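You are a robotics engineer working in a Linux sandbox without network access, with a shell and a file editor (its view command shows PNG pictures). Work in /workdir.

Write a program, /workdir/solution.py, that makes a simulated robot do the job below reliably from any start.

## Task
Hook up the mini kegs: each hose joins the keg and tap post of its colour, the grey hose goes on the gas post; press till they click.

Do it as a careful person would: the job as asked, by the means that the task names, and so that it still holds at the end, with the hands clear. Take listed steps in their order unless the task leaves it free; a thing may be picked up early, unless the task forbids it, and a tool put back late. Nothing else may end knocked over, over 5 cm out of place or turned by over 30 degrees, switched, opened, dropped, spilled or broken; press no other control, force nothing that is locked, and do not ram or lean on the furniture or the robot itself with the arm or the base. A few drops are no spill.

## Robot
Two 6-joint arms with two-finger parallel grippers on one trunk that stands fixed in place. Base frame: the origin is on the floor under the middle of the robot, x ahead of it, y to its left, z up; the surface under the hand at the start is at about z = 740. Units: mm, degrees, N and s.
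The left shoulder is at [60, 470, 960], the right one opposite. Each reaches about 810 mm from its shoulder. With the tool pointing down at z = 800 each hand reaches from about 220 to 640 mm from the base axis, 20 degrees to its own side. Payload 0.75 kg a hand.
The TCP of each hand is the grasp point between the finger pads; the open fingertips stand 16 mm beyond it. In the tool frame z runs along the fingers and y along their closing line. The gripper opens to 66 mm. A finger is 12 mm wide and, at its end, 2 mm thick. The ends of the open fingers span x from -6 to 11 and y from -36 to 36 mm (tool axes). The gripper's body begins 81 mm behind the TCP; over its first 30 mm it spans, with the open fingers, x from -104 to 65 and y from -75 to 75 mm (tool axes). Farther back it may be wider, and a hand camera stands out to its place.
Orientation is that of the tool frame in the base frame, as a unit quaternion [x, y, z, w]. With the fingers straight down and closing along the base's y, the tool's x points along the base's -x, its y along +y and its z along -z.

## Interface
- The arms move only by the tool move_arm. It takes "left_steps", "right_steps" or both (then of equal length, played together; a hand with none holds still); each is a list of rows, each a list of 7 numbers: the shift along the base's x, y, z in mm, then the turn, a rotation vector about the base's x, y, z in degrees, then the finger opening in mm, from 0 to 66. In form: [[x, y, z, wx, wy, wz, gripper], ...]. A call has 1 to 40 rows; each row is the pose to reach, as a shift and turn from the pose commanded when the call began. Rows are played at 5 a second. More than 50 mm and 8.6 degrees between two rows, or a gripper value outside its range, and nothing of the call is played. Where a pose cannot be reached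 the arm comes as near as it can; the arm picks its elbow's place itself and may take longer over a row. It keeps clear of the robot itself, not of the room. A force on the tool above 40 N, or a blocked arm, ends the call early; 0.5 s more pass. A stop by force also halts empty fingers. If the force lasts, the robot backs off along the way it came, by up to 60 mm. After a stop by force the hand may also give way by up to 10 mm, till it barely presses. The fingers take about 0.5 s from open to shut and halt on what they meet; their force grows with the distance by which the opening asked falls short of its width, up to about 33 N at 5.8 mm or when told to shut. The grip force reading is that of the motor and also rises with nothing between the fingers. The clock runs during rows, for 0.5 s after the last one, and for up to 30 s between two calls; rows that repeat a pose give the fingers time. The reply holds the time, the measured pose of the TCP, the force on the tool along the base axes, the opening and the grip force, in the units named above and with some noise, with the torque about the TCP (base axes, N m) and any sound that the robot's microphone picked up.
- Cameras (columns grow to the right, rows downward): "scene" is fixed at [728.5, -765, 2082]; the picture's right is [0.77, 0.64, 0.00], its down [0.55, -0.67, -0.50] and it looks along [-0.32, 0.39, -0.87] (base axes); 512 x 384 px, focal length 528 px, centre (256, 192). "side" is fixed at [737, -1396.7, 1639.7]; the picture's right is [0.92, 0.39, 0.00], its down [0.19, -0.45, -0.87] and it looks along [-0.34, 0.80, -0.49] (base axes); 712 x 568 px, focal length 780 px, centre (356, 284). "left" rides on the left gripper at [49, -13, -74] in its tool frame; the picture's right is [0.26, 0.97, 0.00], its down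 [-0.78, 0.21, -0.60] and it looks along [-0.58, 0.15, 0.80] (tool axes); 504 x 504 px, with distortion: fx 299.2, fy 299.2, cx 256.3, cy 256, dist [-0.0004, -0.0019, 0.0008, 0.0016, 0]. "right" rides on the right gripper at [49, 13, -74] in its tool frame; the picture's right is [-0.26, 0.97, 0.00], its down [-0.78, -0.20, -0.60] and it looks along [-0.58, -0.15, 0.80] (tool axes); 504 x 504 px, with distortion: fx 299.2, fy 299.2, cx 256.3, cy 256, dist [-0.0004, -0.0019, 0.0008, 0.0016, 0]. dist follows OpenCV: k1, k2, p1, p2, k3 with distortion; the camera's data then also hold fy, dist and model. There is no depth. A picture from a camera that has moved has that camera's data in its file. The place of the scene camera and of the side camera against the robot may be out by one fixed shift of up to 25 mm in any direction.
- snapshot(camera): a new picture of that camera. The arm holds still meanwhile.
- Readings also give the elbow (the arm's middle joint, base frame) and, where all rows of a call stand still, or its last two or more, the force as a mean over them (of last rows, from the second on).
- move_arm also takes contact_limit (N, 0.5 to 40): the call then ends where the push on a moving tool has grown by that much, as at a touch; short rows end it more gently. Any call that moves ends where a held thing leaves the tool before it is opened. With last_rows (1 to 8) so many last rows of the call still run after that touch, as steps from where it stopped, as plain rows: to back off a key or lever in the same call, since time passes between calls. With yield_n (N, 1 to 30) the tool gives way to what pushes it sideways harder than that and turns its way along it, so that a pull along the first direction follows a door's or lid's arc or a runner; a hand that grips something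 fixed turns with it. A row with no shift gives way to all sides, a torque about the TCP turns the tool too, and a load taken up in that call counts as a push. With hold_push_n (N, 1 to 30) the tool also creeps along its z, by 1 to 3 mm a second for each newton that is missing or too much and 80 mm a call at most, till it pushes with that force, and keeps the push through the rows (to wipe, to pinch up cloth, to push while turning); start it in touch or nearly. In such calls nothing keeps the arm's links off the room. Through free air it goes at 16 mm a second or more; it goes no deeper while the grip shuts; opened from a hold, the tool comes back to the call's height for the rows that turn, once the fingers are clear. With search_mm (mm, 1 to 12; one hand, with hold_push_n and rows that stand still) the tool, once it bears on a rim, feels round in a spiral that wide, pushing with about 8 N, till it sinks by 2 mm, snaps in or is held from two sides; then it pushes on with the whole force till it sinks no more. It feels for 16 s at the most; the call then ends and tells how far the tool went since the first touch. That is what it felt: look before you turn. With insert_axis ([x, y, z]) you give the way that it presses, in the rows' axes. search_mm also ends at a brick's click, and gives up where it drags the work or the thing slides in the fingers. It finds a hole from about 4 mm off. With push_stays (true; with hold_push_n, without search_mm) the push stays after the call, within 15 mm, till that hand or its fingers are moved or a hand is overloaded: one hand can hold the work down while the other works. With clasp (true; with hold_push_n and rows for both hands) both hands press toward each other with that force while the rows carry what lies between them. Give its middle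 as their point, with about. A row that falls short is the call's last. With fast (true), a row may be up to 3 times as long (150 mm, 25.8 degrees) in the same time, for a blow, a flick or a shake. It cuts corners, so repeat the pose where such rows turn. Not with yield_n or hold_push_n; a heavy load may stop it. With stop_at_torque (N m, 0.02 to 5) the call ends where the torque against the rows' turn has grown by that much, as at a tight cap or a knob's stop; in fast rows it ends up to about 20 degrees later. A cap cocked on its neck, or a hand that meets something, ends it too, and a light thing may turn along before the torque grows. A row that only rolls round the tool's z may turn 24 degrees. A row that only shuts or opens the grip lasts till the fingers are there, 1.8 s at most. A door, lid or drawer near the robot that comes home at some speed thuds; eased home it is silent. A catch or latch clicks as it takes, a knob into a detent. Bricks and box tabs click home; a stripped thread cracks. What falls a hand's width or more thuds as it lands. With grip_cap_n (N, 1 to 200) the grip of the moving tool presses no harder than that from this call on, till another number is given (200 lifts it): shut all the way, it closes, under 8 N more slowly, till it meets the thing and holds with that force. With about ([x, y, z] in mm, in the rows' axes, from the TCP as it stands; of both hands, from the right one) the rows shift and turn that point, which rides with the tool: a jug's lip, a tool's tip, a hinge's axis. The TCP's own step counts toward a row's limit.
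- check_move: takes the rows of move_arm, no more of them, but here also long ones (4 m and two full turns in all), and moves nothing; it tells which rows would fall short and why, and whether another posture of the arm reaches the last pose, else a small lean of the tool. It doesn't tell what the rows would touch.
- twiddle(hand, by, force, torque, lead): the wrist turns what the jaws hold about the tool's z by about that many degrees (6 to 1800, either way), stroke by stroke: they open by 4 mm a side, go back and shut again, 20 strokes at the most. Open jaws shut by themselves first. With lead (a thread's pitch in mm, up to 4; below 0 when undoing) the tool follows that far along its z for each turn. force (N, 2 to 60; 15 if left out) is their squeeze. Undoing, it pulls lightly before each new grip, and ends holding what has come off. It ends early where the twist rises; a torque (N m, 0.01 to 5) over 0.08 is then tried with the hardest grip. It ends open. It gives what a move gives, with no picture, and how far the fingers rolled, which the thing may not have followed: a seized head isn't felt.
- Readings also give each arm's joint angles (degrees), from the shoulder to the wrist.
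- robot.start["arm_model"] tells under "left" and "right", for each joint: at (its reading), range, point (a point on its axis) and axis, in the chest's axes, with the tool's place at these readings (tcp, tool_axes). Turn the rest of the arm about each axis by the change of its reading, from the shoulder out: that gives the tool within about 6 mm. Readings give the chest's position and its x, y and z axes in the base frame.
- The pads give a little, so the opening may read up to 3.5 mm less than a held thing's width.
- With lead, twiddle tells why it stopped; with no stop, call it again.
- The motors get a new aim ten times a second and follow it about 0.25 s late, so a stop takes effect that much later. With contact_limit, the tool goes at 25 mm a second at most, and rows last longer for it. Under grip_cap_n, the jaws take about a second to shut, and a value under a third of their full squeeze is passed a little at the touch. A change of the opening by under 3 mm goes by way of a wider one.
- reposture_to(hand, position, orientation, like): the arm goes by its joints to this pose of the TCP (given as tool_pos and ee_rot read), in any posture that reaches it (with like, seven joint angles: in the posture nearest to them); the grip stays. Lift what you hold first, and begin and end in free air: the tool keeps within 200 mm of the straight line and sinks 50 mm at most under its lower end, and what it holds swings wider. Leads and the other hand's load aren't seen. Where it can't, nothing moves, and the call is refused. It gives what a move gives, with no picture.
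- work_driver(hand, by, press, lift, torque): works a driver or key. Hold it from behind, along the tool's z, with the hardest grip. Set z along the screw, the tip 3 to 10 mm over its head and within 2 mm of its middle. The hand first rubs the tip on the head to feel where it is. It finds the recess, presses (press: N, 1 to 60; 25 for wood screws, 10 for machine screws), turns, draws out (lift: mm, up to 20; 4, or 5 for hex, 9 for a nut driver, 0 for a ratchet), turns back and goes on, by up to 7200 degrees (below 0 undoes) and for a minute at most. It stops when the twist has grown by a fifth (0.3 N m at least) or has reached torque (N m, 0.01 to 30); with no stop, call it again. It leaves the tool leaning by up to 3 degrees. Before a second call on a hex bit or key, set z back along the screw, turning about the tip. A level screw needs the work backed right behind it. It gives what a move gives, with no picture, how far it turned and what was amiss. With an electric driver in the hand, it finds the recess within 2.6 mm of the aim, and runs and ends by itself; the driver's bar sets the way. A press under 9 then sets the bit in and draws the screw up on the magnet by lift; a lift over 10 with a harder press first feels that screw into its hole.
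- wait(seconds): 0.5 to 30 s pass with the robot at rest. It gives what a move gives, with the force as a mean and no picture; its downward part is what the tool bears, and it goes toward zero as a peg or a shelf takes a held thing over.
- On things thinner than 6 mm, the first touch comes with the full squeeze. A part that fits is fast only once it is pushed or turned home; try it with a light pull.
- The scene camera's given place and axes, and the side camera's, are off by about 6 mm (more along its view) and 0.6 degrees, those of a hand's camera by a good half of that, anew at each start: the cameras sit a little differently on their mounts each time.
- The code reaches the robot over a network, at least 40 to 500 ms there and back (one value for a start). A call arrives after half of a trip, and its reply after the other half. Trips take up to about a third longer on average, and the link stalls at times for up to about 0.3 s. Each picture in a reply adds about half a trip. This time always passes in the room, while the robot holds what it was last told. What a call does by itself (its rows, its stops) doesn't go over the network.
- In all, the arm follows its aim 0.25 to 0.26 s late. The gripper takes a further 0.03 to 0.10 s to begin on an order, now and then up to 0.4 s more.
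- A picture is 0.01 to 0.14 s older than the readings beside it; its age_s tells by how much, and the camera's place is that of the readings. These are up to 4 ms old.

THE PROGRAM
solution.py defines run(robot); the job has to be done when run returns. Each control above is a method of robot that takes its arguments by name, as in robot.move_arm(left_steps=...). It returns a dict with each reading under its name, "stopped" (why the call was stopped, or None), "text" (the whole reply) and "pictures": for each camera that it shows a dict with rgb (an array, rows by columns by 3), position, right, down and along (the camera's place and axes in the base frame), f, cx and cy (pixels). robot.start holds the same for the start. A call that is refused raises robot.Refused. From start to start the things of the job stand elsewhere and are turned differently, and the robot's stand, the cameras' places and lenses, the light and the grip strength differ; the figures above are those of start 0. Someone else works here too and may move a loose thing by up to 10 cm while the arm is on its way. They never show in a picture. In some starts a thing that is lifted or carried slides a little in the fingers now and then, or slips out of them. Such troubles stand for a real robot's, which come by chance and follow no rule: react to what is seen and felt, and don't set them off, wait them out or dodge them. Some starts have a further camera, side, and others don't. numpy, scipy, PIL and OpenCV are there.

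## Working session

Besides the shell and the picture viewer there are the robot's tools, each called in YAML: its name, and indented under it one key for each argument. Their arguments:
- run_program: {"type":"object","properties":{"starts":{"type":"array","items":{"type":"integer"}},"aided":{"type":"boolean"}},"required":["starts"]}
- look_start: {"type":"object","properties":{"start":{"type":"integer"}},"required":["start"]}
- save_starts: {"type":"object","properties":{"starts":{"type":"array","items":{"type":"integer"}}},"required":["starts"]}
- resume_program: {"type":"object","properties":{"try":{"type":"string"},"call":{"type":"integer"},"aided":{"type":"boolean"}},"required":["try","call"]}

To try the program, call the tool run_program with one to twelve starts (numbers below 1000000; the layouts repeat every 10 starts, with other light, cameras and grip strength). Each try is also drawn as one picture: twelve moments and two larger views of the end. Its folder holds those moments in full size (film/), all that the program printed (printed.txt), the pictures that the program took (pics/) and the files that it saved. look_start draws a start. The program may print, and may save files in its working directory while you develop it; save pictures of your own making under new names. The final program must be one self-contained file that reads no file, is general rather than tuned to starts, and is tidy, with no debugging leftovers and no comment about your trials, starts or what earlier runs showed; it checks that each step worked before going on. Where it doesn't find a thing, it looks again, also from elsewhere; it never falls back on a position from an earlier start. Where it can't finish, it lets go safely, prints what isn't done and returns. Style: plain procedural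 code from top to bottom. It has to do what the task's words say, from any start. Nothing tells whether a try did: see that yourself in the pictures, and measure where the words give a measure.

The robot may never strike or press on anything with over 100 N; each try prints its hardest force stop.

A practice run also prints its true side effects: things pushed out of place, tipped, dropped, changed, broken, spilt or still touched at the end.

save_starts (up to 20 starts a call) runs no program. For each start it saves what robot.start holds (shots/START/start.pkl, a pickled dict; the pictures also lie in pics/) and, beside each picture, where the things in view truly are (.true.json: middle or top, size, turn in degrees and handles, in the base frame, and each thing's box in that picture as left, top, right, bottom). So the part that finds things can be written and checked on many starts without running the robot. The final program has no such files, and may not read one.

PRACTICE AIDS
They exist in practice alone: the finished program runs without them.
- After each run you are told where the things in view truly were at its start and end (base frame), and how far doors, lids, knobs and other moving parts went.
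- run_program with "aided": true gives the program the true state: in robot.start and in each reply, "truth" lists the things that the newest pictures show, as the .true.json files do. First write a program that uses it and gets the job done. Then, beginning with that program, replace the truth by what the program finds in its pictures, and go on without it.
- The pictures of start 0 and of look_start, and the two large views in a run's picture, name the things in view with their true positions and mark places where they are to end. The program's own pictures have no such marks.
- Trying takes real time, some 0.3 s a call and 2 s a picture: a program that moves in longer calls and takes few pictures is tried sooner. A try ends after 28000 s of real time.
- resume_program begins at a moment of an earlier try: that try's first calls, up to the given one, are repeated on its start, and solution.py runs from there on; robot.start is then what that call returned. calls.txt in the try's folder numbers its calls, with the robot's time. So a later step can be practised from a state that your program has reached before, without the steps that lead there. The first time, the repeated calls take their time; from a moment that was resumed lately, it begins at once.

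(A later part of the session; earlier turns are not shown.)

```bash
cd /workdir && cat src/p0_head.py src/p1_arm.py src/p4_plugs.py
```

```text
"""Hook up the mini kegs: press each hose's plugs onto the posts of its colour.

Units are mm, degrees and N. A pose is a pair (position, rotation matrix) in the base frame.
"Read" poses are what the motors report; "true" poses are corrected by the calibration.
"""
import cv2
import numpy as np
from scipy.spatial.transform import Rotation

HANDS = ('left', 'right')
UP = np.array([0.0, 0.0, 1.0])
LEVEL = np.array([1.0, 1.0, 0.0])
TABLE = 740.0


# ---------------------------------------------------------------- geometry

def unit(v):
    return v / np.linalg.norm(v, axis=-1, keepdims=True)


def wrap(angle):
    return (angle + 180.0) % 360.0 - 180.0


def ramp(value, low, high):
    return np.clip((value - low) / (high - low), 0, 1)


def heading(v):
    return np.degrees(np.arctan2(v[1], v[0]))


def towards(angle):
    return np.array([np.cos(np.radians(angle)), np.sin(np.radians(angle)), 0.0])


def angle_between(a, b):
    return np.degrees(np.arccos(np.clip(unit(a) @ unit(b), -1, 1)))


def rot_z(angle):
    c, s = np.cos(np.radians(angle)), np.sin(np.radians(angle))
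    return np.array([[c, -s, 0], [s, c, 0], [0, 0, 1]])


def rot_y(angle):
    c, s = np.cos(np.radians(angle)), np.sin(np.radians(angle))
    return np.array([[c, 0, s], [0, 1, 0], [-s, 0, c]])


def turn(vector):
    return cv2.Rodrigues(np.radians(np.asarray(vector, float)))[0]


def turn_vector(matrix):
    return Rotation.from_matrix(matrix).as_rotvec(degrees=True)


def leaning(azimuth, lean):
    """Tool axes with the fingers pointing down and, by `lean`, towards `azimuth`."""
    return rot_z(azimuth) @ rot_y(180.0 - lean)


# ---------------------------------------------------------------- the arms

JOINTS = [0, 1, 3, 4, 5, 6]
# How far each joint's command runs ahead before friction lets the joint follow.
SLACK = np.array([0.12, 0.7, 0.22, 0.2, 0.15, 0.1])
STIFFNESS = np.array([5.0, 5.0, 5.5, 1.5, 1.5, 1.5])  # N m per degree


def make_arm(start, hand):
    """Link lengths, camera mount and running state of one arm."""
    model = start['arm_model'][hand]
    points, joints = np.array(model['point']), np.array(model['at'])[JOINTS]
    sign = np.sign(model['axis'][0][2])
    upper = points[3] - points[1]
    arm = dict(hand=hand, sign=sign, shoulder=points[1] + start['chest position'],
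               upper=np.linalg.norm(upper), fore=np.linalg.norm(points[5] - points[3]),
               tool=np.linalg.norm(model['tcp'] - points[5]),
               crank=np.degrees(np.arctan2(upper @ towards(sign * joints[0]), upper[2])) - joints[1],
               limits=np.array(model['range'])[JOINTS], error=np.zeros(12), slack=np.zeros(6), gain=np.ones(3),
               grip=66.0, clicked=False, popped=False, stops=0.0, snags=0)
    take_readings(arm, start)
    arm['command'] = arm['read']
    picture, axes = start['pictures'][hand], np.array(model['tool_axes']).T
    arm['mount'] = (axes.T @ (picture['position'] - arm['read'][0]), square(axes.T @ picture_axes(picture)))
    return arm


def square(matrix):
    u, _, v = np.linalg.svd(matrix)
    return u @ v


def picture_axes(picture):
    return square(np.array([picture['right'], picture['down'], picture['along']]).T)


def take_readings(arm, reply):
    hand = arm['hand']
    arm['read'] = (np.array(reply[hand + '_tool_pos'], float), Rotation.from_quat(reply[hand + '_ee_rot']).as_matrix())
    arm['joints'] = np.array(reply[hand + '_joint angles'])[JOINTS]
    arm['force'] = np.array(reply[hand + '_contact_force'], float)
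    arm['opening'] = reply[hand + '_opening']


def forward(arm, q):
    """Tool pose at the joint angles q."""
    sign = arm['sign']
    base = rot_z(sign * q[0])
    fore = base @ rot_y(q[1] + q[2])
    axes = fore @ rot_z(sign * q[3]) @ rot_y(q[4]) @ rot_z(sign * q[5])
    elbow = arm['shoulder'] + arm['upper'] * (base @ rot_y(q[1] + arm['crank']))[:, 2]
    return elbow + arm['fore'] * fore[:, 2] + arm['tool'] * axes[:, 2], axes


def inverse(arm, pose):
    """Joint angles for a tool pose, with the elbow up and the wrist bent down; None where the arm is too short."""
    sign, upper, fore = arm['sign'], arm['upper'], arm['fore']
    wrist = pose[0] - arm['tool'] * pose[1][:, 2] - arm['shoulder']
    span = np.linalg.norm(wrist)
    if not 100 < span < upper + fore - 1:
        return None
    elbow = np.degrees(np.arccos((span ** 2 - upper ** 2 - fore ** 2) / (2 * upper * fore)))
    rise = np.degrees(np.arctan2(np.hypot(*wrist[:2]), wrist[2])
                      - np.arccos((span ** 2 + upper ** 2 - fore ** 2) / (2 * span * upper)))
    rest = (rot_z(heading(wrist)) @ rot_y(rise + elbow)).T @ pose[1]
    roll, pitch = heading(rest[:, 2]), np.degrees(np.arccos(np.clip(rest[2, 2], -1, 1)))
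    last = heading([-rest[2, 0], rest[2, 1]])
    return np.array([sign * heading(wrist), rise - arm['crank'], elbow + arm['crank'], sign * roll, pitch, sign * last])


def corrected(arm, pose, q, error=None):
    """The true tool pose that belongs to a read pose taken at about the joint angles q."""
    error = arm['error'] if error is None else error
    (p0, r0), (p1, r1) = forward(arm, q), forward(arm, q + error[:6])
    change = r1 @ r0.T
    return p1 + change @ (pose[0] - p0), change @ pose[1]


def tool_pose(arm):
    return corrected(arm, arm['read'], arm['joints'])


def joints_for(arm, pose):
    """Joint readings that bring the tool truly to a pose, or None if it is not well within reach."""
    q = inverse(arm, pose)
    if q is None:
        return None
    q = q - arm['error'][:6]
    inside = np.all(q > arm['limits'][:, 0] + 4) and np.all(q < arm['limits'][:, 1] - 4)
    return q if inside and q[2] > arm['crank'] + 16 and q[4] > 14 else None


def rows_through(arm, poses, grip):
    here = arm['command']
    return [[*map(float, p - here[0]), *map(float, turn_vector(r @ here[1].T)), float(grip)] for p, r in poses]


def play(robot, arms, paths):
    """Send the hands named in `paths` through their read poses, one row each; returns the last reply."""
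    count = max(len(path) for path in paths.values())
    paths = {hand: path + path[-1:] * (count - len(path)) for hand, path in paths.items()}
    for first in range(0, count, 40):
        parts = {hand: path[first:first + 40] for hand, path in paths.items()}
        steps = {hand + '_steps': rows_through(arms[hand], part, arms[hand]['grip']) for hand, part in parts.items()}
        try:
            reply = robot.move_arm(**steps)
        except robot.Refused:
            reply = dict(robot.wait(seconds=0.5), stopped='refused')
        if 'out of reach' in reply['text']:
            reply = dict(reply, stopped='out of reach')
        for arm in arms.values():
            take_readings(arm, reply)
        for hand, part in parts.items():
            arm = arms[hand]
            last = [q for pose in [arm['command'], *part][-5:] if (q := inverse(arm, pose)) is not None]
            for change in np.diff(last, axis=0) if last else ():
                arm['slack'] = np.clip(arm['slack'] + change, -SLACK, SLACK)
            arm['command'] = arm['read'] if reply['stopped'] else part[-1]
            arm['clicked'] |= any(sound in str(reply.get('heard')) for sound in ('snap', 'click'))
            arm['popped'] |= 'pop' in str(reply.get('heard'))
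        if reply['stopped']:
            break
    return reply


def straight(first, last, step=30.0):
    """Poses along a straight line, without the first."""
    move, change = last[0] - first[0], turn_vector(last[1] @ first[1].T)
    count = int(max(1, np.ceil(np.linalg.norm(move) / step), np.ceil(np.linalg.norm(change) / 8.2)))
    return [(first[0] + move * k / count, turn(change * k / count) @ first[1]) for k in range(1, count + 1)]


def by_joints(arm, goals, step=35.0):
    """Read poses that take the arm through the joint angles in `goals`, the more slowly the more often it has been stopped."""
    step = max(step / (1 + 0.7 * arm['stops']), 8.0)
    first, swing = inverse(arm, arm['command']), min(6.5, step / 3.5)
    first = arm['joints'] if first is None else first
    path = [arm['command']]
    for begin, goal in zip([first, *goals], goals):
        knots = path[-1:] + [forward(arm, q) for q in np.linspace(begin, goal, 61)[1:]]
        cost = np.cumsum([max(np.linalg.norm(b[0] - a[0]) / step, np.linalg.norm(turn_vector(b[1] @ a[1].T)) / swing)
                          for a, b in zip(knots, knots[1:])])
        count = int(np.ceil(cost[-1] + 1e-6))
        for k in range(1, count + 1):
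            path += straight(path[-1], knots[1 + min(59, np.searchsorted(cost, cost[-1] * k / count))], 45.0)
        path += path[-1:]
    return path[1:]


def steer(robot, arms, arm, goal, step=10.0):
    """One move to a true pose near by, which allows for the arm's sag and for the slack in its joints."""
    wanted, now, aim = (inverse(arm, pose) for pose in (goal, arm['read'], arm['command']))
    if wanted is None:
        return None
    wanted = wanted - arm['error'][:6]
    now, aim = (arm['joints'] if q is None else q for q in (now, aim))
    change = wanted - now
    take_up = (np.sign(change) * SLACK - arm['slack']) * ramp(np.abs(change), 0.03, 0.15)
    return play(robot, arms, {arm['hand']: straight(arm['command'], forward(arm, aim + change + take_up), step)})


def deflection(arm, point, force):
    """How far beyond their places the joints must be commanded to exert a force at a point of the tool."""
    place, axes = forward(arm, arm['joints'])
    local = axes.T @ (point - tool_pose(arm)[0])
    moved = [forward(arm, arm['joints'] + change) for change in np.eye(6) * np.degrees(1e-4)]
    levers = np.array([p + r @ local - place - axes @ local for p, r in moved]) * 10
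    return levers @ force / STIFFNESS

def part_pattern(part):
    """Where a coloured part of a plug, and the rim around it, show when seen from 0, 10 ... 180 degrees off its axis."""
    u, v = np.meshgrid(*[np.linspace(-1.6, 1.6, 65) * part[2]] * 2, indexing='ij')
    centre, patterns = (part[0] + part[1]) / 2, []
    for angle in np.radians(np.arange(0, 181, 10)):
        label = np.zeros(u.shape)
        for foot, top, radius in (COLLAR, BODY, CAP)[::1 if angle < np.pi / 2 else -1]:
            bulge = np.sqrt(np.maximum(radius ** 2 - v ** 2, 0)) * abs(np.cos(angle))
            label[(np.abs(v) < radius) & (u > (foot - centre) * np.sin(angle) - bulge)
                  & (u < (top - centre) * np.sin(angle) + bulge)] = radius
        own = (label == part[2]).astype(np.float32)
        rim = cv2.dilate(own, disc(17)) * np.isin(label, (0, BODY[2]))
        patterns.append([cv2.resize(layer, (13, 13), interpolation=cv2.INTER_AREA).ravel() for layer in (own, rim)])
    return np.stack([u[2::5, 2::5].ravel(), v[2::5, 2::5].ravel()], 1).astype(np.float32), np.array(patterns)


PATTERNS = {part: part_pattern(part) for part in (COLLAR, CAP)}


def plug_scores(views, colour, places, axes):
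    """How well plugs of a colour at these places and with these axes explain the pictures, up to 1."""
    total, weights = 0.0, 0.0
    for part, (spots, patterns) in PATTERNS.items():
        middles = places + axes * (part[0] + part[1]) / 2
        for view in views:
            sight = view['camera'][0] - middles
            distance = np.linalg.norm(sight, axis=1, keepdims=True)
            sideways = unit(np.cross(sight, axes) + 1e-6)
            steps = np.stack([np.cross(sideways, sight / distance), sideways], 1)
            centre = project(view, middles)[:, None].astype(np.float32)
            pixels = centre + spots @ (project(view, middles[:, None] + steps).astype(np.float32) - centre)
            maps, clear = colour_maps(view)
            angle = np.degrees(np.arccos(np.clip(np.sum(sight / distance * axes, 1), -1, 1)))
            pattern = patterns[np.rint(angle / 10).astype(int)]
            fit = np.einsum('nkp,np->nk', pattern, sample(maps[COLOURS.index(colour)], pixels))
            seen = np.einsum('nkp,np->nk', pattern, sample(clear, pixels))
            weight = np.sqrt(seen[:, 0]) * part[2] * np.minimum(1.5, 280 / distance[:, 0])
            total = total + weight * (fit[:, 0] / (seen[:, 0] + 0.5) - fit[:, 1] / (seen[:, 1] + 0.5))
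            weights = weights + weight
    return total / (weights + 15)


def hunt(score, places, axes, move, tip):
    """The best of these plug poses, improved by random steps that begin with the size of `move` and `tip`."""
    dice = np.random.default_rng(0)
    for size in (1.0, 0.7, 0.45, 0.25):
        best = np.argsort(-score(places, axes))[np.arange(96) % 6]
        steps = dice.normal(size=(2, 96, 3)) * size * (np.arange(96) >= 6)[:, None]
        middles = places[best] + 22 * axes[best] + steps[0] * move
        axes = unit(axes[best] + steps[1] * np.radians(tip))
        places = middles - 22 * axes
    scores = score(places, axes)
    return places[np.argmax(scores)], axes[np.argmax(scores)], scores.max()


def fit_plug(views, colour, place, axis, spread, reach=3.0, barb=None):
    """Fit a plug by its cap and its collar. From near by, its barb is given, and the cap's mirrored foot is left out."""
    def hiders(view, place, axis, part):
        faces_cap = (view['camera'][0] - place - axis * part[1]) @ axis > 0
        solids = [rims(place, axis, BODY, 0.7)] if faces_cap == (part is COLLAR) else []
        if barb is not None and part is CAP and faces_cap:
            solids.append(rims(place, axis, (BARB_HEIGHT, CAP[0], CAP[2] - 0.2)))
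        if barb is not None and part is COLLAR and barb @ (view['camera'][0] - place) > 0:
            solids.append(rims(place + BARB_HEIGHT * axis, barb, (BODY[2], 42, 5.5)))
        return solids

    return fit_outlines(views, colour, place, axis, [CAP, COLLAR], hiders, spread, reach)


def underside(places, axes):
    """The height of the lowest point of plugs."""
    lean = np.linalg.norm(axes[..., :2], axis=-1)
    return places[..., 2] + np.minimum(-COLLAR[2] * lean, BODY[1] * axes[..., 2] - BODY[2] * lean)


def find_barb(views, colour, place, axis):
    """The direction of a plug's barb, a bright and streaky stem at which the hose begins, and how sure it is."""
    first, second = across(axis)
    angles = np.radians(np.arange(0, 360, 4.0))[:, None]
    ways = np.cos(angles) * first + np.sin(angles) * second
    stems = place + axis * BARB_HEIGHT + ways[:, None] * np.array([17, 21, 25, 29, 32, 38, 40])[:, None]
    offsets = np.array([-7, -3.6, -2.4, -1.2, 0, 1.2, 2.4, 3.6, 7])[:, None]
    total, weights = 0.0, 0.2
    for view in views:
        sight = view['camera'][0] - stems[:, 0]
        pixels = project(view, stems[:, :, None] + unit(np.cross(sight, ways))[:, None, None] * offsets)
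        maps, clear = colour_maps(view)
        light = np.log(sample(view['rgb'], pixels[:, :5]) + 10.0)
        white = light.min(3).mean(1)
        cues = [ramp(white[:, 2:7].max(1) - white[:, [0, 8]].max(1), 0, 0.8),
                ramp(np.abs(np.diff(light.mean((1, 3))[:, 1:8], 2)).mean(1), 0, 0.25),
                sample(maps[COLOURS.index(colour)], pixels[:, 5:, 3:6]).mean((1, 2)),
                sample(maps[:3].max(0), pixels[:, :5, 3:6]).mean((1, 2))]
        weight = sample(clear, pixels[..., 4, :]).min(1) * np.minimum(2, 280 / np.linalg.norm(sight, axis=1)) ** 2
        total, weights = total + weight * np.array(cues), weights + weight
    bright, streaky, hose, coloured = total / weights
    scores = (bright + 0.05) * (streaky + 0.05) * (hose + 0.5) * (1.1 - coloured)
    scores *= ramp(stems[:, 4, 2], TABLE - 6, TABLE) + 1e-3
    best = np.argmax(scores)
    return unit((np.maximum(scores - 0.6 * scores[best], 0) * (ways @ ways[best] > 0.9)) @ ways), scores[best]


def middle(plug):
    return plug['place'] + 22 * plug['axis']


def gap(plug, other):
    return np.linalg.norm(middle(plug) - middle(other))


def rate_plug(views, colour, place, axis, likeness):
    """A plug fitted from a rough pose, with a merit that tells how surely it is one."""
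    place, axis, quality = fit_plug(views, colour, place, axis, (5, 5, 5, 12, 12))
    barb, sure = find_barb(views, colour, place, axis)
    merit = likeness * quality * (0.7 + 0.3 * ramp(sure, 0.03, 0.2)) * ramp(place[0], 200, 240)
    merit *= (0.6 if len(views) < 2 else 1.0) * (1 - 0.3 * ramp(underside(place, axis) - TABLE, 15, 40))
    return dict(colour=colour, place=place, axis=axis, barb=barb, views=views, merit=merit)


def plug_near(views, colour, spot, solids):
    """The plug, standing or not, that fits best near a patch of its colour, which may be its cap or its collar."""
    views = [view for view in seeing(views, spot, 480) if clearance(np.linspace(spot, view['camera'][0], 40), solids) > 0]
    views = sorted(views, key=lambda view: np.linalg.norm(view['camera'][0] - spot))[:4]
    if not views:
        return None
    axes = np.array([rot_z(azimuth) @ rot_y(tilt) @ UP for tilt in (3, 22, 45, 70, 92) for azimuth in range(0, 360, 20)] * 2)
    places = spot - axes * np.repeat([44, 6.5], len(axes) // 2)[:, None]
    places[:, 2] += np.maximum(TABLE - underside(places, axes), 0 if spot[2] > TABLE + 50 else -100)

    def score(places, axes):
        height = underside(places, axes) - TABLE
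        return plug_scores(views, colour, places, axes) - 0.1 * ramp(height, 6, 25) - 0.4 * ramp(height, -2, -15)

    guesses = [hunt(score, places, axes, 4.0, 10.0)]
    if angle_between(guesses[0][1], UP) > 15:
        guesses.append(hunt(score, np.tile(spot * LEVEL + TABLE * UP, (6, 1)), np.tile(UP, (6, 1)), 3.0, 1.0))
    plugs = [rate_plug(views, colour, *guess) for guess in guesses if guess[2] > 0.2]
    return max(plugs, key=lambda plug: plug['merit'], default=None)


def find_plugs(views, wanted, solids, y_range, heights):
    """The loose plugs in some views, at most as many of each colour as `wanted` says."""
    grids = np.array([level_grid((210, 660), y_range, TABLE + height, 2.5) for height in heights])
    spots = np.array([round_spots(level_colours(views, grid), -5, 9, 2.5) * (1 if height < 50 else 0.7)
                      for grid, height in zip(grids, heights)])
    plugs = []
    for colour, count in wanted.items():
        left, found, tries = spots[..., COLOURS.index(colour)], [], 0
        while left.max() > 0.08 and tries < count + 2 + len(heights) and sum(plug['merit'] > 0.35 for plug in found) < count:
            spot = grids[np.unravel_index(np.argmax(left), left.shape)].astype(float)
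            left[np.linalg.norm(grids - spot, axis=-1) < 20] = 0
            if clearance(spot[None], solids) < 4:
                continue
            plug, tries = plug_near(views, colour, spot, solids), tries + 1
            if plug and plug['merit'] > 0.13 and clearance(middle(plug)[None], solids) > 4:
                if all(plug['merit'] > other['merit'] or gap(plug, other) > 30 for other in found):
                    found = [other for other in found if gap(plug, other) > 30] + [plug]
                if plug['merit'] > 0.35:
                    left[np.linalg.norm(grids - middle(plug), axis=-1) < 36] = 0
        plugs += sorted(found, key=lambda plug: -plug['merit'])[:count]
    return plugs


def plug_on(views, colour, post):
    """The plug that fits best on a post; its merit tells whether there is one."""
    place, axis, likeness = hunt(lambda places, axes: plug_scores(views, colour, places, axes),
                                 post + np.arange(0, 12, 2)[:, None] * UP, np.tile(UP, (6, 1)), 2.0, 4.0)
    place, axis, quality = fit_plug(views, colour, place, axis, (3, 3, 4, 5, 5))
    barb = find_barb(views, colour, place, axis)[0]
    return dict(colour=colour, place=place, axis=axis, barb=barb, views=views, merit=likeness * quality)


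def swung(held, place, axis):
    """A held plug at a new place and with a new axis; its barb turns along."""
    barb = turn(np.degrees(np.cross(held['axis'], axis))) @ held['barb']
    return dict(held, place=place, axis=axis, barb=unit(barb - (barb @ axis) * axis))


def by_collar(held):
    return held['width'] > 2 * BODY[2]


def fit_in_hand(view, held):
    """Where a plug that may have slid, swung or rolled sits between the fingers, in the tool frame; None if not seen."""
    (place, axes), camera = view['tool'], view['camera']
    maps = np.array([cv2.morphologyEx(layer, cv2.MORPH_OPEN, disc(5)) for layer in colour_maps(view)[0]])
    views = [dict(view, maps=maps, camera=(axes.T @ (camera[0] - place), axes.T @ camera[1]))]
    swings = [rot_y(angle) for angle in range(-120, 121, 10) for _ in range(9)]
    slips = np.tile(np.arange(-16, 17, 4), len(swings) // 9)
    places = np.array([PAD + swing @ (held['place'] + slip * held['axis'] - PAD) for swing, slip in zip(swings, slips)])

    def score(places, axes):
        slid = np.linalg.norm(places + axes * ((PAD - held['place']) @ held['axis']) - PAD, axis=1)
        return plug_scores(views, held['colour'], places, axes) + 0.1 * ramp(axes @ held['axis'], 0, 1) - 0.02 * slid

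    roll = 3.0 if by_collar(held) else 1.0
    place, axis, _ = hunt(score, places, swings @ held['axis'], np.array([3.5, 0.7 * roll, 3.5]), np.array([6, 2 * roll, 6]))
    fits = [fit_plug(views, held['colour'], held['place'], held['axis'], (1.5, 1, 1.5, 1.5, 2), 1.5, held['barb']),
            fit_plug(views, held['colour'], place, axis, (5, 2 * roll, 5, 5 * roll, 8), 3.0, swung(held, place, axis)['barb'])]
    places, axes, qualities = map(np.array, zip(*fits))
    best = np.argmax(qualities + score(places, axes) + [0.2, 0])
    needed = 0.35 + 0.25 * ramp(angle_between(axes[best], held['axis']), 5, 12)
    return swung(held, places[best], axes[best]) if qualities[best] > needed else None


# ---------------------------------------------------------------- finding hoses

def hose_maps(view, plugs):
    """How well each pixel fits the middle of a hose of each colour, and whether it is clear of fingers and plugs."""
    maps, clear = colour_maps(view)
    maps, clear = cv2.merge(list(maps)), clear.copy()
    for plug in plugs:
        for part in (COLLAR, BODY, CAP) if project(view, plug['place']).min() > -100 else ():
            outline = project(view, rims(plug['place'], plug['axis'], part, 0.5))
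            cv2.fillConvexPoly(clear, cv2.convexHull(outline.astype(np.int32)), 0)
    wide = cv2.morphologyEx(cv2.morphologyEx(maps, cv2.MORPH_CLOSE, np.ones((3, 3))), cv2.MORPH_OPEN, disc(19))
    thin = cv2.dilate(maps * (1 - cv2.dilate(wide, disc(3))) * clear[..., None], disc(3))
    return np.minimum(1.15 * cv2.GaussianBlur(thin, (0, 0), 1.5), 1) * clear[..., None], clear


def hose_scores(views, maps, points):
    """How well the views agree on a hose of each colour at some points; one view alone counts for less."""
    votes, voters = 0.0, 0.0
    for view, (fit, clear) in zip(views, maps):
        pixels = project(view, points.astype(np.float32), [part.astype(np.float32) for part in view['camera']])
        votes, voters = votes + sample(fit, pixels), voters + sample(clear, pixels)
    return (votes + 0.25 * np.maximum(2 - voters, 0)[..., None]) / np.maximum(voters, 2)[..., None]


def barb_end(plug):
    return plug['place'] + BARB_HEIGHT * plug['axis'] + 34 * plug['barb'], plug['barb']


def follow_hose(views, maps, colour, start, solids, length):
    """The points, 6 mm apart, along which a hose most likely runs on from a point and a direction, as far as it shows."""
    dice, paths, ways, totals = np.random.default_rng(0), start[0][None, None], start[1][None], np.zeros((1, 1))
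    for count in range(int(length / 6)):
        parents, limber = np.arange(1500) % len(paths), 1.0 if count > 5 else 3.0
        bends = limber * dice.normal(size=(1500, 3)) * dice.uniform(0.03, 0.5, (1500, 1))
        tips = paths[parents, -1] + 6 * unit(ways[parents] + bends)
        tips[:, 2] = np.maximum(tips[:, 2], TABLE + 3)
        steps = unit(tips - paths[parents, -1])
        gain = hose_scores(views, maps, tips)[:, COLOURS.index(colour)] ** 2 - (clearances(tips, solids) < 0)
        gain -= 0.3 + 0.0006 * (tips[:, 2] - TABLE) + (tips[:, 2] - TABLE > np.clip(tips[:, 0] - 150, 110, 245))
        gain -= 3 * (1 - np.sum(steps * ways[parents], 1)) / limber ** 2
        gain -= np.any(np.linalg.norm(paths[parents, :-4] - tips[:, None], axis=2) < 8, axis=1)
        order = np.argsort(-totals[parents, -1] - gain)
        best = order[np.sort(np.unique(np.rint(np.c_[tips / 2.5, steps * 2.5][order]), axis=0, return_index=True)[1])[:300]]
        paths = np.concatenate([paths[parents[best]], tips[best, None]], 1)
        ways, totals = steps[best], np.c_[totals[parents[best]], totals[parents[best], -1] + gain[best]]
        if totals[0, -1] < totals[0].max() - 4:
            break
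    return paths[0, :np.argmax(totals[0]) + 1]


def hose_cloud(views, maps, spot, solids):
    """Points on all hoses around a spot."""
    grid = np.array([level_grid((spot[0] - 60, spot[0] + 60), (spot[1] - 60, spot[1] + 60), height, 3.0)
                     for height in np.arange(max(spot[2] - 36, TABLE - 3), spot[2] + 50, 3.0)])
    scores = hose_scores(views, maps, grid)
    points = grid[2:-2][np.minimum(scores[:-4], scores[4:]).max(-1) > 0.72]
    return points[clearances(points, solids) > 4]


def bearings(plug, points):
    """How far a line of points has gone round a plug from its barb, counted on through whole turns."""
    offsets = points - plug['place']
    return np.degrees(np.unwrap(np.arctan2(offsets @ np.cross(plug['axis'], plug['barb']), offsets @ plug['barb'])))
```

```bash
cd /workdir && sed -n 1,360p src/p6_act.py
```

```text
# ---------------------------------------------------------------- moving about

PARK = (320, 440, 1020, 0, 0)
SAFE_HEIGHT = TABLE + 245


def leg_cost(arm, first, last, held, around):
    """The cost of a move by the joints: its length, and whether it nears things, sweeps low, or stretches or wraps a hose."""
    floor = TABLE + 110 if held else SAFE_HEIGHT - 15
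    tips = FINGERS[::2] if held is None else np.concatenate([FINGERS[::2], rims(held['place'], held['axis'], COLLAR)[::6]])
    joints = np.linspace(first, last, 2 + int(np.abs(last - first).max() / 5))
    poses = [forward(arm, q + arm['error'][:6]) for q in joints]
    shapes = [np.concatenate([arm_points(arm, q, pose)[::2], pose[0] + tips @ pose[1].T]) for q, pose in zip(joints, poses)]
    cost, stretch = np.abs(last - first).max() / 150, 0.0
    for k, ((place, axes), points) in enumerate(zip(poses[1:], shapes[1:])):
        room, step = min(clearance(points, around['solids']), points[:, 2].min() - TABLE), place - poses[k][0]
        cost += (np.linalg.norm(step) + 10) / 300 * (1 + 60 * ramp(room, 28, -10) ** 2) + 5 * (room < 0)
        cost += np.linalg.norm(step[:2]) / 40 * ramp(place[2], floor, floor - 90)
        cost += sum(np.linalg.norm(step) / 40 * ramp(np.linalg.norm(place - spot), 110, 30) for spot in around['snags'])
        if held and len(around['curtains']):
            inside = clearances(points, around['curtains']) < 0
            cost += np.max(np.linalg.norm((points - shapes[k])[:, :2], axis=1) * inside) / 60
        if held:
            cost += abs(step[2]) / 200 + 2 * ramp(axes[2] @ held['barb'], 0.2, 0.7) * ramp(axes[2, 2], -0.85, -0.6)
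            stretch = max([stretch] + [np.linalg.norm(place + 35 * axes @ held['barb'] - end) for end in around['ends']])
    return cost + 4 * ramp(stretch, 500, 700)


def lifted(arm, pose, height):
    """Joints for a pose raised to a height, and drawn in as far as the arm needs for that."""
    inward = unit((arm['shoulder'] - pose[0]) * LEVEL)
    for back in range(0, 200, 30):
        q = joints_for(arm, (pose[0] + max(height - pose[0][2], 0) * UP + back * inward, pose[1]))
        if q is not None:
            return q
    return None


def route(work, arm, goal, held):
    """The joint angles through which a hand gets to a true pose by the clearest of a few ways."""
    last, ahead = joints_for(arm, goal), row_axes(work['posts'])[:, 0]
    around = dict(solids=obstacles(work), curtains=curtains(work), snags=work['snags'][-3:],
                  ends=other_ends(work, held) if held else [])

    def cost(first, last):
        return leg_cost(arm, first, last, held, around)

    def stops(pose):
        low = pose[0][2] + 45 if held else SAFE_HEIGHT
        front = (pose[0] - ahead * np.clip(pose[0][0] - 330, 0, 80), pose[1])
        ways = [(pose, low), (pose, SAFE_HEIGHT + 65), (front, pose[0][2] if held else low), (front, SAFE_HEIGHT + 65)]
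        if held and low < SAFE_HEIGHT - 70:
            ways.append((pose, SAFE_HEIGHT - 30))
        if held and pose[1][2, 2] > -0.75:
            ways.append(((front[0], pose[1] @ rot_y(0.8 * heading(-pose[1][2, ::-2]))), pose[0][2] + 30))
        return [q for way in ways if (q := lifted(arm, *way)) is not None]

    outs = [(0.0, [])] + [(0.3 + cost(arm['joints'], q), [q]) for q in stops(tool_pose(arm))]
    ins = [(0.0, [])] + [(0.3 + cost(q, last), [q]) for q in stops(goal)]
    best = (np.inf, [])
    for known, out, into in sorted([(a + b, out, into) for a, out in outs for b, into in ins], key=lambda way: way[0]):
        if known < best[0]:
            best = min(best, (known + cost((out or [arm['joints']])[0], (into or [last])[0]), out + into), key=lambda way: way[0])
    return best[1] + [last]


def back_out(work, arm, path):
    """Go back slowly along a path from where the hand was stopped, which undoes what it has run into."""
    place, axes = arm['read']
    reached = np.argmin([np.linalg.norm(pose[0] - place) + 3 * np.linalg.norm(turn_vector(pose[1] @ axes.T)) for pose in path])
    way = [arm['command']]
    for pose in path[max(reached - 1, 0)::-1]:
        way += straight(way[-1], pose, 13.0)
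    play(work['robot'], work['arms'], {arm['hand']: way[1:]})


def is_stuck(work):
    return any(arm['stops'] > 9 for arm in work['arms'].values())


def travel(work, arm, goal, held=None, may_shed=True):
    """Take a hand to a true pose; tells whether it got there."""
    if is_stuck(work) or joints_for(arm, goal) is None:
        return False
    if np.linalg.norm(arm['command'][0] - arm['read'][0]) > 30:
        arm['command'] = arm['read']
    path = [arm['command']] + by_joints(arm, route(work, arm, goal, held), 25.0 if held else 36.0)
    stopped = play(work['robot'], work['arms'], {arm['hand']: path[1:]})['stopped']
    if not stopped:
        arm.update(stops=max(arm['stops'] - 0.1, 0), snags=0)
        return np.linalg.norm(tool_pose(arm)[0] - goal[0]) < 35
    if 'force' in stopped or 'blocked' in stopped:
        arm.update(stops=arm['stops'] + 1, snags=arm['snags'] + 1)
        work['snags'].append(tool_pose(arm)[0])
        back_out(work, arm, path)
        if may_shed and arm['snags'] > 1 and not holds(arm):
            shed_hose(work, arm)
    return False


def make_room(work, arm=None):
    """Park every empty hand but the one that is to work."""
    for other in work['arms'].values():
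        if other is not arm and not holds(other) and np.linalg.norm(tool_pose(other)[0] - mirrored(other, *PARK)[0]) > 60:
            travel(work, other, mirrored(other, *PARK))


def shed_hose(work, arm):
    """Tip each end of a snagged hand's rail down in turn, so that a hose that has caught on it slides off."""
    spot = np.array([work['posts']['tap', 'red'][0] - 140, tool_pose(arm)[0][1], TABLE + 180])
    for tip in (-75, 75, 0):
        poses = [(spot, leaning(azimuth, 0) @ turn([tip, 0, 0])) for azimuth in range(0, 360, 20)]
        ways = [(cost + np.abs(joints_for(arm, pose) - arm['joints']).max() / 60, pose) for pose in poses
                if (cost := pose_cost(arm, pose, obstacles(work))) < np.inf]
        if ways and travel(work, arm, min(ways, key=lambda way: way[0])[1], may_shed=False):
            for change in (-40, 40, -40, 40):
                shift(work, arm, change * tool_pose(arm)[1][:, 0], 40.0)
    arm['snags'] = 0


def settle(work, arm, goal, within, tries):
    """Steer till the tool is within a level and a vertical distance of a pose; returns how far it is off."""
    for _ in range(tries):
        reply = steer(work['robot'], work['arms'], arm, goal)
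        miss = goal[0] - tool_pose(arm)[0]
        if reply is None or reply['stopped']:
            return np.inf
        if np.linalg.norm(miss[:2]) < within[0] and abs(miss[2]) < within[1]:
            break
    return np.linalg.norm(miss)


def shift(work, arm, change, step=20.0):
    goal = (arm['command'][0] + change, arm['command'][1])
    return play(work['robot'], work['arms'], {arm['hand']: straight(arm['command'], goal, step)})


def set_grip(work, arm, opening):
    arm['grip'] = opening
    return play(work['robot'], work['arms'], {arm['hand']: [arm['command']] * 3})


def let_go(work, arm):
    """Open the fingers and draw them clear."""
    set_grip(work, arm, OPENING)
    back = (arm['command'][0] + draw_back(tool_pose(arm)), arm['command'][1])
    path = straight(arm['command'], back, 20.0) + straight(back, retreat(back, 70), 20.0)
    play(work['robot'], work['arms'], {arm['hand']: path})


def holds(arm):
    return arm['grip'] == 0 and arm['opening'] > 17


# ---------------------------------------------------------------- keeping track of the plugs

def loose_counts(work):
    counts = {colour: sum(key[1] == colour and key not in work['seated'] for key in work['posts']) for colour in COLOURS}
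    return {colour: count for colour, count in counts.items() if count}


def take_stock(work, views, y_range=(-640, 640), heights=(16, 44)):
    """Bring the list of loose plugs up to date; those that the views cannot show, or show no better, stay as they were."""
    counts, known = loose_counts(work), work['plugs']
    solids = np.concatenate([work['fixed'], *map(plug_solids, work['seated'].values())])
    found = []
    for plug in find_plugs(views, counts, solids, y_range, heights):
        if not any(other['fresh'] and gap(plug, other) < 25 and other['merit'] > plug['merit'] - 0.1 for other in known):
            before = next((other for other in known if other['colour'] == plug['colour'] and gap(plug, other) < 6), {})
            found.append(before | plug | dict(fresh=False))
    kept = [plug for plug in known if all(gap(plug, other) > 25 for other in found if len(other['views']) > 1)
            and (plug['fresh'] or len(seeing(views, middle(plug))) < 2
                 or not y_range[0] + 30 < plug['place'][1] < y_range[1] - 30)]
    work['plugs'] = []
    for colour, count in counts.items():
        new, old = ([plug for plug in plugs if plug['colour'] == colour] for plugs in (found, kept))
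        old.sort(key=lambda plug: -min([gap(plug, other) for other in new], default=0))
        sure = [plug for plug in new if len(plug['views']) > 1 and plug['merit'] > 0.25]
        unsure = [plug for plug in new if all(gap(plug, other) > 45 for other in sure + old)]
        work['plugs'] += (sure + old + unsure)[:count]


def expect(work, plug, left):
    """Note where to look for a plug that has been moved."""
    work['plugs'] = [other for other in work['plugs'] if other is not plug]
    work['plugs'].append(dict(colour=plug['colour'], place=left['place'], axis=left['axis'], barb=left['barb'],
                              views=[], fresh=False))


def trace_hoses(work, views, plugs):
    """Note how the hoses run at some plugs that the views show well."""
    maps = [hose_maps(view, [*plugs, *work['plugs'], *work['seated'].values()]) for view in views]
    for plug in plugs:
        hose = follow_hose(views, maps, plug['colour'], barb_end(plug), work['fixed'], 240)
        cloud = hose_cloud(views, maps, middle(plug), work['fixed'])
        plug.update(hose=hose, lead=bearings(plug, hose)[:11][-1], cloud=cloud, fresh=True)


def view_from(work, arm, camera, spot):
    """A picture of a spot from a given place, if possible with its width along the row; None if the hand cannot get there."""
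    ways = []
    for azimuth in range(0, 360, 30):
        axes = leaning(azimuth, 10)
        axes = turn(np.degrees(np.cross(unit(axes @ arm['mount'][1] @ [0, -0.42, 1]), unit(spot - camera)))) @ axes
        pose = (camera - axes @ arm['mount'][0], axes)
        cost = pose_cost(arm, pose, obstacles(work))
        if cost < 3:
            cost += np.abs(joints_for(arm, pose) - arm['joints']).max() / 120 + 4 * (1 + axes[2, 2]) + 2 * abs(axes[0, 1])
            ways.append((cost, pose))
    if ways and travel(work, arm, min(ways, key=lambda way: way[0])[1]):
        return look(work['robot'], arm)
    return None


def views_around(work, spot):
    """Pictures of a spot from three sides, by the nearer hand."""
    arm = nearer_arm(work, spot)
    make_room(work, arm)
    arm['grip'] = 66.0
    front, row = max(spot[0] - 140, 235), max(place[0] for place in work['posts'].values())
    back, side = min(front + 190, max(row, spot[0] + 50) - 25), np.sign(tool_pose(arm)[0][1] - spot[1] + 1e-6)
    height, views = max(SAFE_HEIGHT + 65, spot[2] + 160), []
    for x, y in ((back, 120 * side), (front, 0), (back, -120 * side)):
        for share in (1.0, 0.7, 0.4):
            view = view_from(work, arm, np.array([spot[0] + share * (x - spot[0]), spot[1] + share * y, height]), spot)
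            if view:
                views.append(view)
                break
    return views


def inspect(work, plug):
    """Take a close look at the place of a plug, and at the hoses around it."""
    spot = middle(plug)
    views = views_around(work, spot)
    work['plugs'] = [other for other in work['plugs'] if other is not plug]
    if views:
        take_stock(work, views, (spot[1] - 170, spot[1] + 170), np.arange(16, max(spot[2] - TABLE + 40, 45), 28))
        found = [other for other in work['plugs'] if set(map(id, other['views'])) & set(map(id, views))]
        trace_hoses(work, views, [other for other in found if gap(other, plug) < 70 or 'hose' not in other])
        for other in found:
            other['fresh'] = gap(other, plug) < 70


def search(work):
    """Look over the whole table again, also for plugs that hang or lie on something; returns the pictures."""
    make_room(work)
    for arm in work['arms'].values():
        arm['grip'] = 66.0
    views = survey(work['robot'], work['arms'])
    for key in [key for key in work['posts'] if key not in work['seated']]:
        check_post(work, key, views)
    take_stock(work, views, heights=(16, 44, 72, 100, 128))
    return views


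def strays(work, views):
    """Stand-ins for plugs that do not show, each where its hose goes out of sight when traced from the other end."""
    known, axes = [*work['plugs'], *work['seated'].values()], row_axes(work['posts'])
    for colour, count in loose_counts(work).items():
        if sum(plug['colour'] == colour for plug in work['plugs']) == count:
            continue
        starts = [(barb_end(plug), HOSE_LENGTH) for plug in known if plug['colour'] == colour]
        if colour == 'grey':
            outlet = work['posts']['tap', 'grey'] * LEVEL + TABLE * UP + axes @ [-8, -112, 155]
            starts = [((outlet, axes @ [-0.6, 0, -0.8]), GAS_HOSE_LENGTH)]
            views = views + views_around(work, outlet + axes @ [-30, 10, -70])
        for start, length in starts:
            hose = follow_hose(views, [hose_maps(view, known) for view in views], colour, start, work['fixed'], length)[::-1]
            hidden = max(length - 6 * len(hose), 0)
            yield dict(colour=colour, place=hose[0] - 22 * UP, axis=UP, hose=hose, hidden=hidden, views=views)


# ---------------------------------------------------------------- taking a plug and pressing it home

# The force of each push on a plug's cap, and how far it is swayed from its usual side.
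CAP_PUSHES = [(10, 0), (16, 0), (20, 0), (22, 0), (22, 70), (23, -70), (24, 0), (24, 140), (25, -140), (25, 0)]


def take(work, job):
    """Close the fingers on a plug; returns how it sits in the hand, or None if the hand has come away empty."""
    arm, plug, grasp = job['arm'], job['plug'], job['grasp']
    make_room(work, arm)
    for other in work['plugs']:
        other['fresh'] = False
    arm['grip'] = OPENING
    if not travel(work, arm, retreat(job['pose'], 62)):
        return None
    view = look(work['robot'], arm)
    place, axis, quality = fit_plug([view], plug['colour'], plug['place'], plug['axis'], (9, 9, 1.5, 3, 3), 6.0)
    if quality < 0.45:
        return None
    barb = find_barb([view], plug['colour'], place, axis)[0]
    if angle_between(barb, plug['barb']) > 14:
        barb = unit(plug['barb'] - (plug['barb'] @ axis) * axis)
    pose, held = grasp_pose(dict(plug, place=place, axis=axis, barb=barb), grasp)
    there = settle(work, arm, retreat(pose, 32), (2, 5), 3) < 8 and settle(work, arm, pose, (1.5, 1.2), 4) < 4
    if there and arm['opening'] < OPENING + 3:
        reached = tool_pose(arm)
        set_grip(work, arm, 0.0)
        if abs(arm['opening'] - held['width']) < 2.5:
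            return job['held'] | held | dict(place=held['place'] + reached[1].T @ (pose[0] - reached[0]) * [1, 0, 1])
    let_go(work, arm)
    return None


def leave(work, arm, held, plug):
    """Let go of a plug that is not on its post, and note where to look for it."""
    left = in_room(held, tool_pose(arm))
    if holds(arm):
        let_go(work, arm)
    else:
        left.update(place=left['place'] * LEVEL + TABLE * UP, axis=UP)
    expect(work, plug, left)


def put_down(work, arm, held, plug, key):
    """Bring a held plug down onto an open part of the table; returns how it then sits in the hand."""
    spots = free_spots(work, plug, key)
    for attempt in range(4):
        spot = spots[attempt][1]
        pose = (best_stand(work, arm, held, plug, key, spots[attempt:])[1]
                or (spot + 45 * UP, leaning(heading(spot - arm['shoulder']), 0)))
        there = travel(work, arm, (pose[0] + 50 * UP, pose[1]), held)
        if not holds(arm):
            return held
        before, held = held, fit_in_hand(look(work['robot'], arm), held) or held
        if there and angle_between(before['axis'], held['axis']) < 7 or arm['snags'] > 2:
            break
    place, axes = (pose[0] + 50 * UP, pose[1]) if there else tool_pose(arm)
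    points = place + np.vstack([FINGERS, HAND, *(rims(held['place'], held['axis'], part) for part in (COLLAR, BODY))]) @ axes.T
    drop = points[:, 2].min() - TABLE
    drop = next((down for down in np.arange(0, drop, 5) if clearance(points - down * UP, work['fixed']) < 2), drop)
    settle(work, arm, (place - (drop - 12) * UP, axes), (3, 4), 2)
    settle(work, arm, (place - drop * UP, axes), (3, 1.5), 2)
    return held


def slide(work, arm, change):
    """Move a held plug just over the table."""
    place, axes = tool_pose(arm)
    for goal in (place + 3 * UP, place + change / 2 + 3 * UP, place + change + 3 * UP, place + change):
        if not holds(arm) or settle(work, arm, (goal, axes), (5, 2), 2) == np.inf:
            break


def draw_hose(work, arm, place):
    """Move a held hose to a place in short steps; where it snags, stop and ease off."""
    for step in straight(tool_pose(arm), (place, tool_pose(arm)[1]), 20.0):
        if settle(work, arm, step, (99, 99), 1) > 12:
            shift(work, arm, tool_pose(arm)[0] - step[0])
            return


def fetch(work, job):
    """Lift a plug by its hose and lay it on the open table."""
    arm, pose = job['arm'], job['pose']
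    make_room(work, arm)
    work['fetched'].append(job['key'])
```

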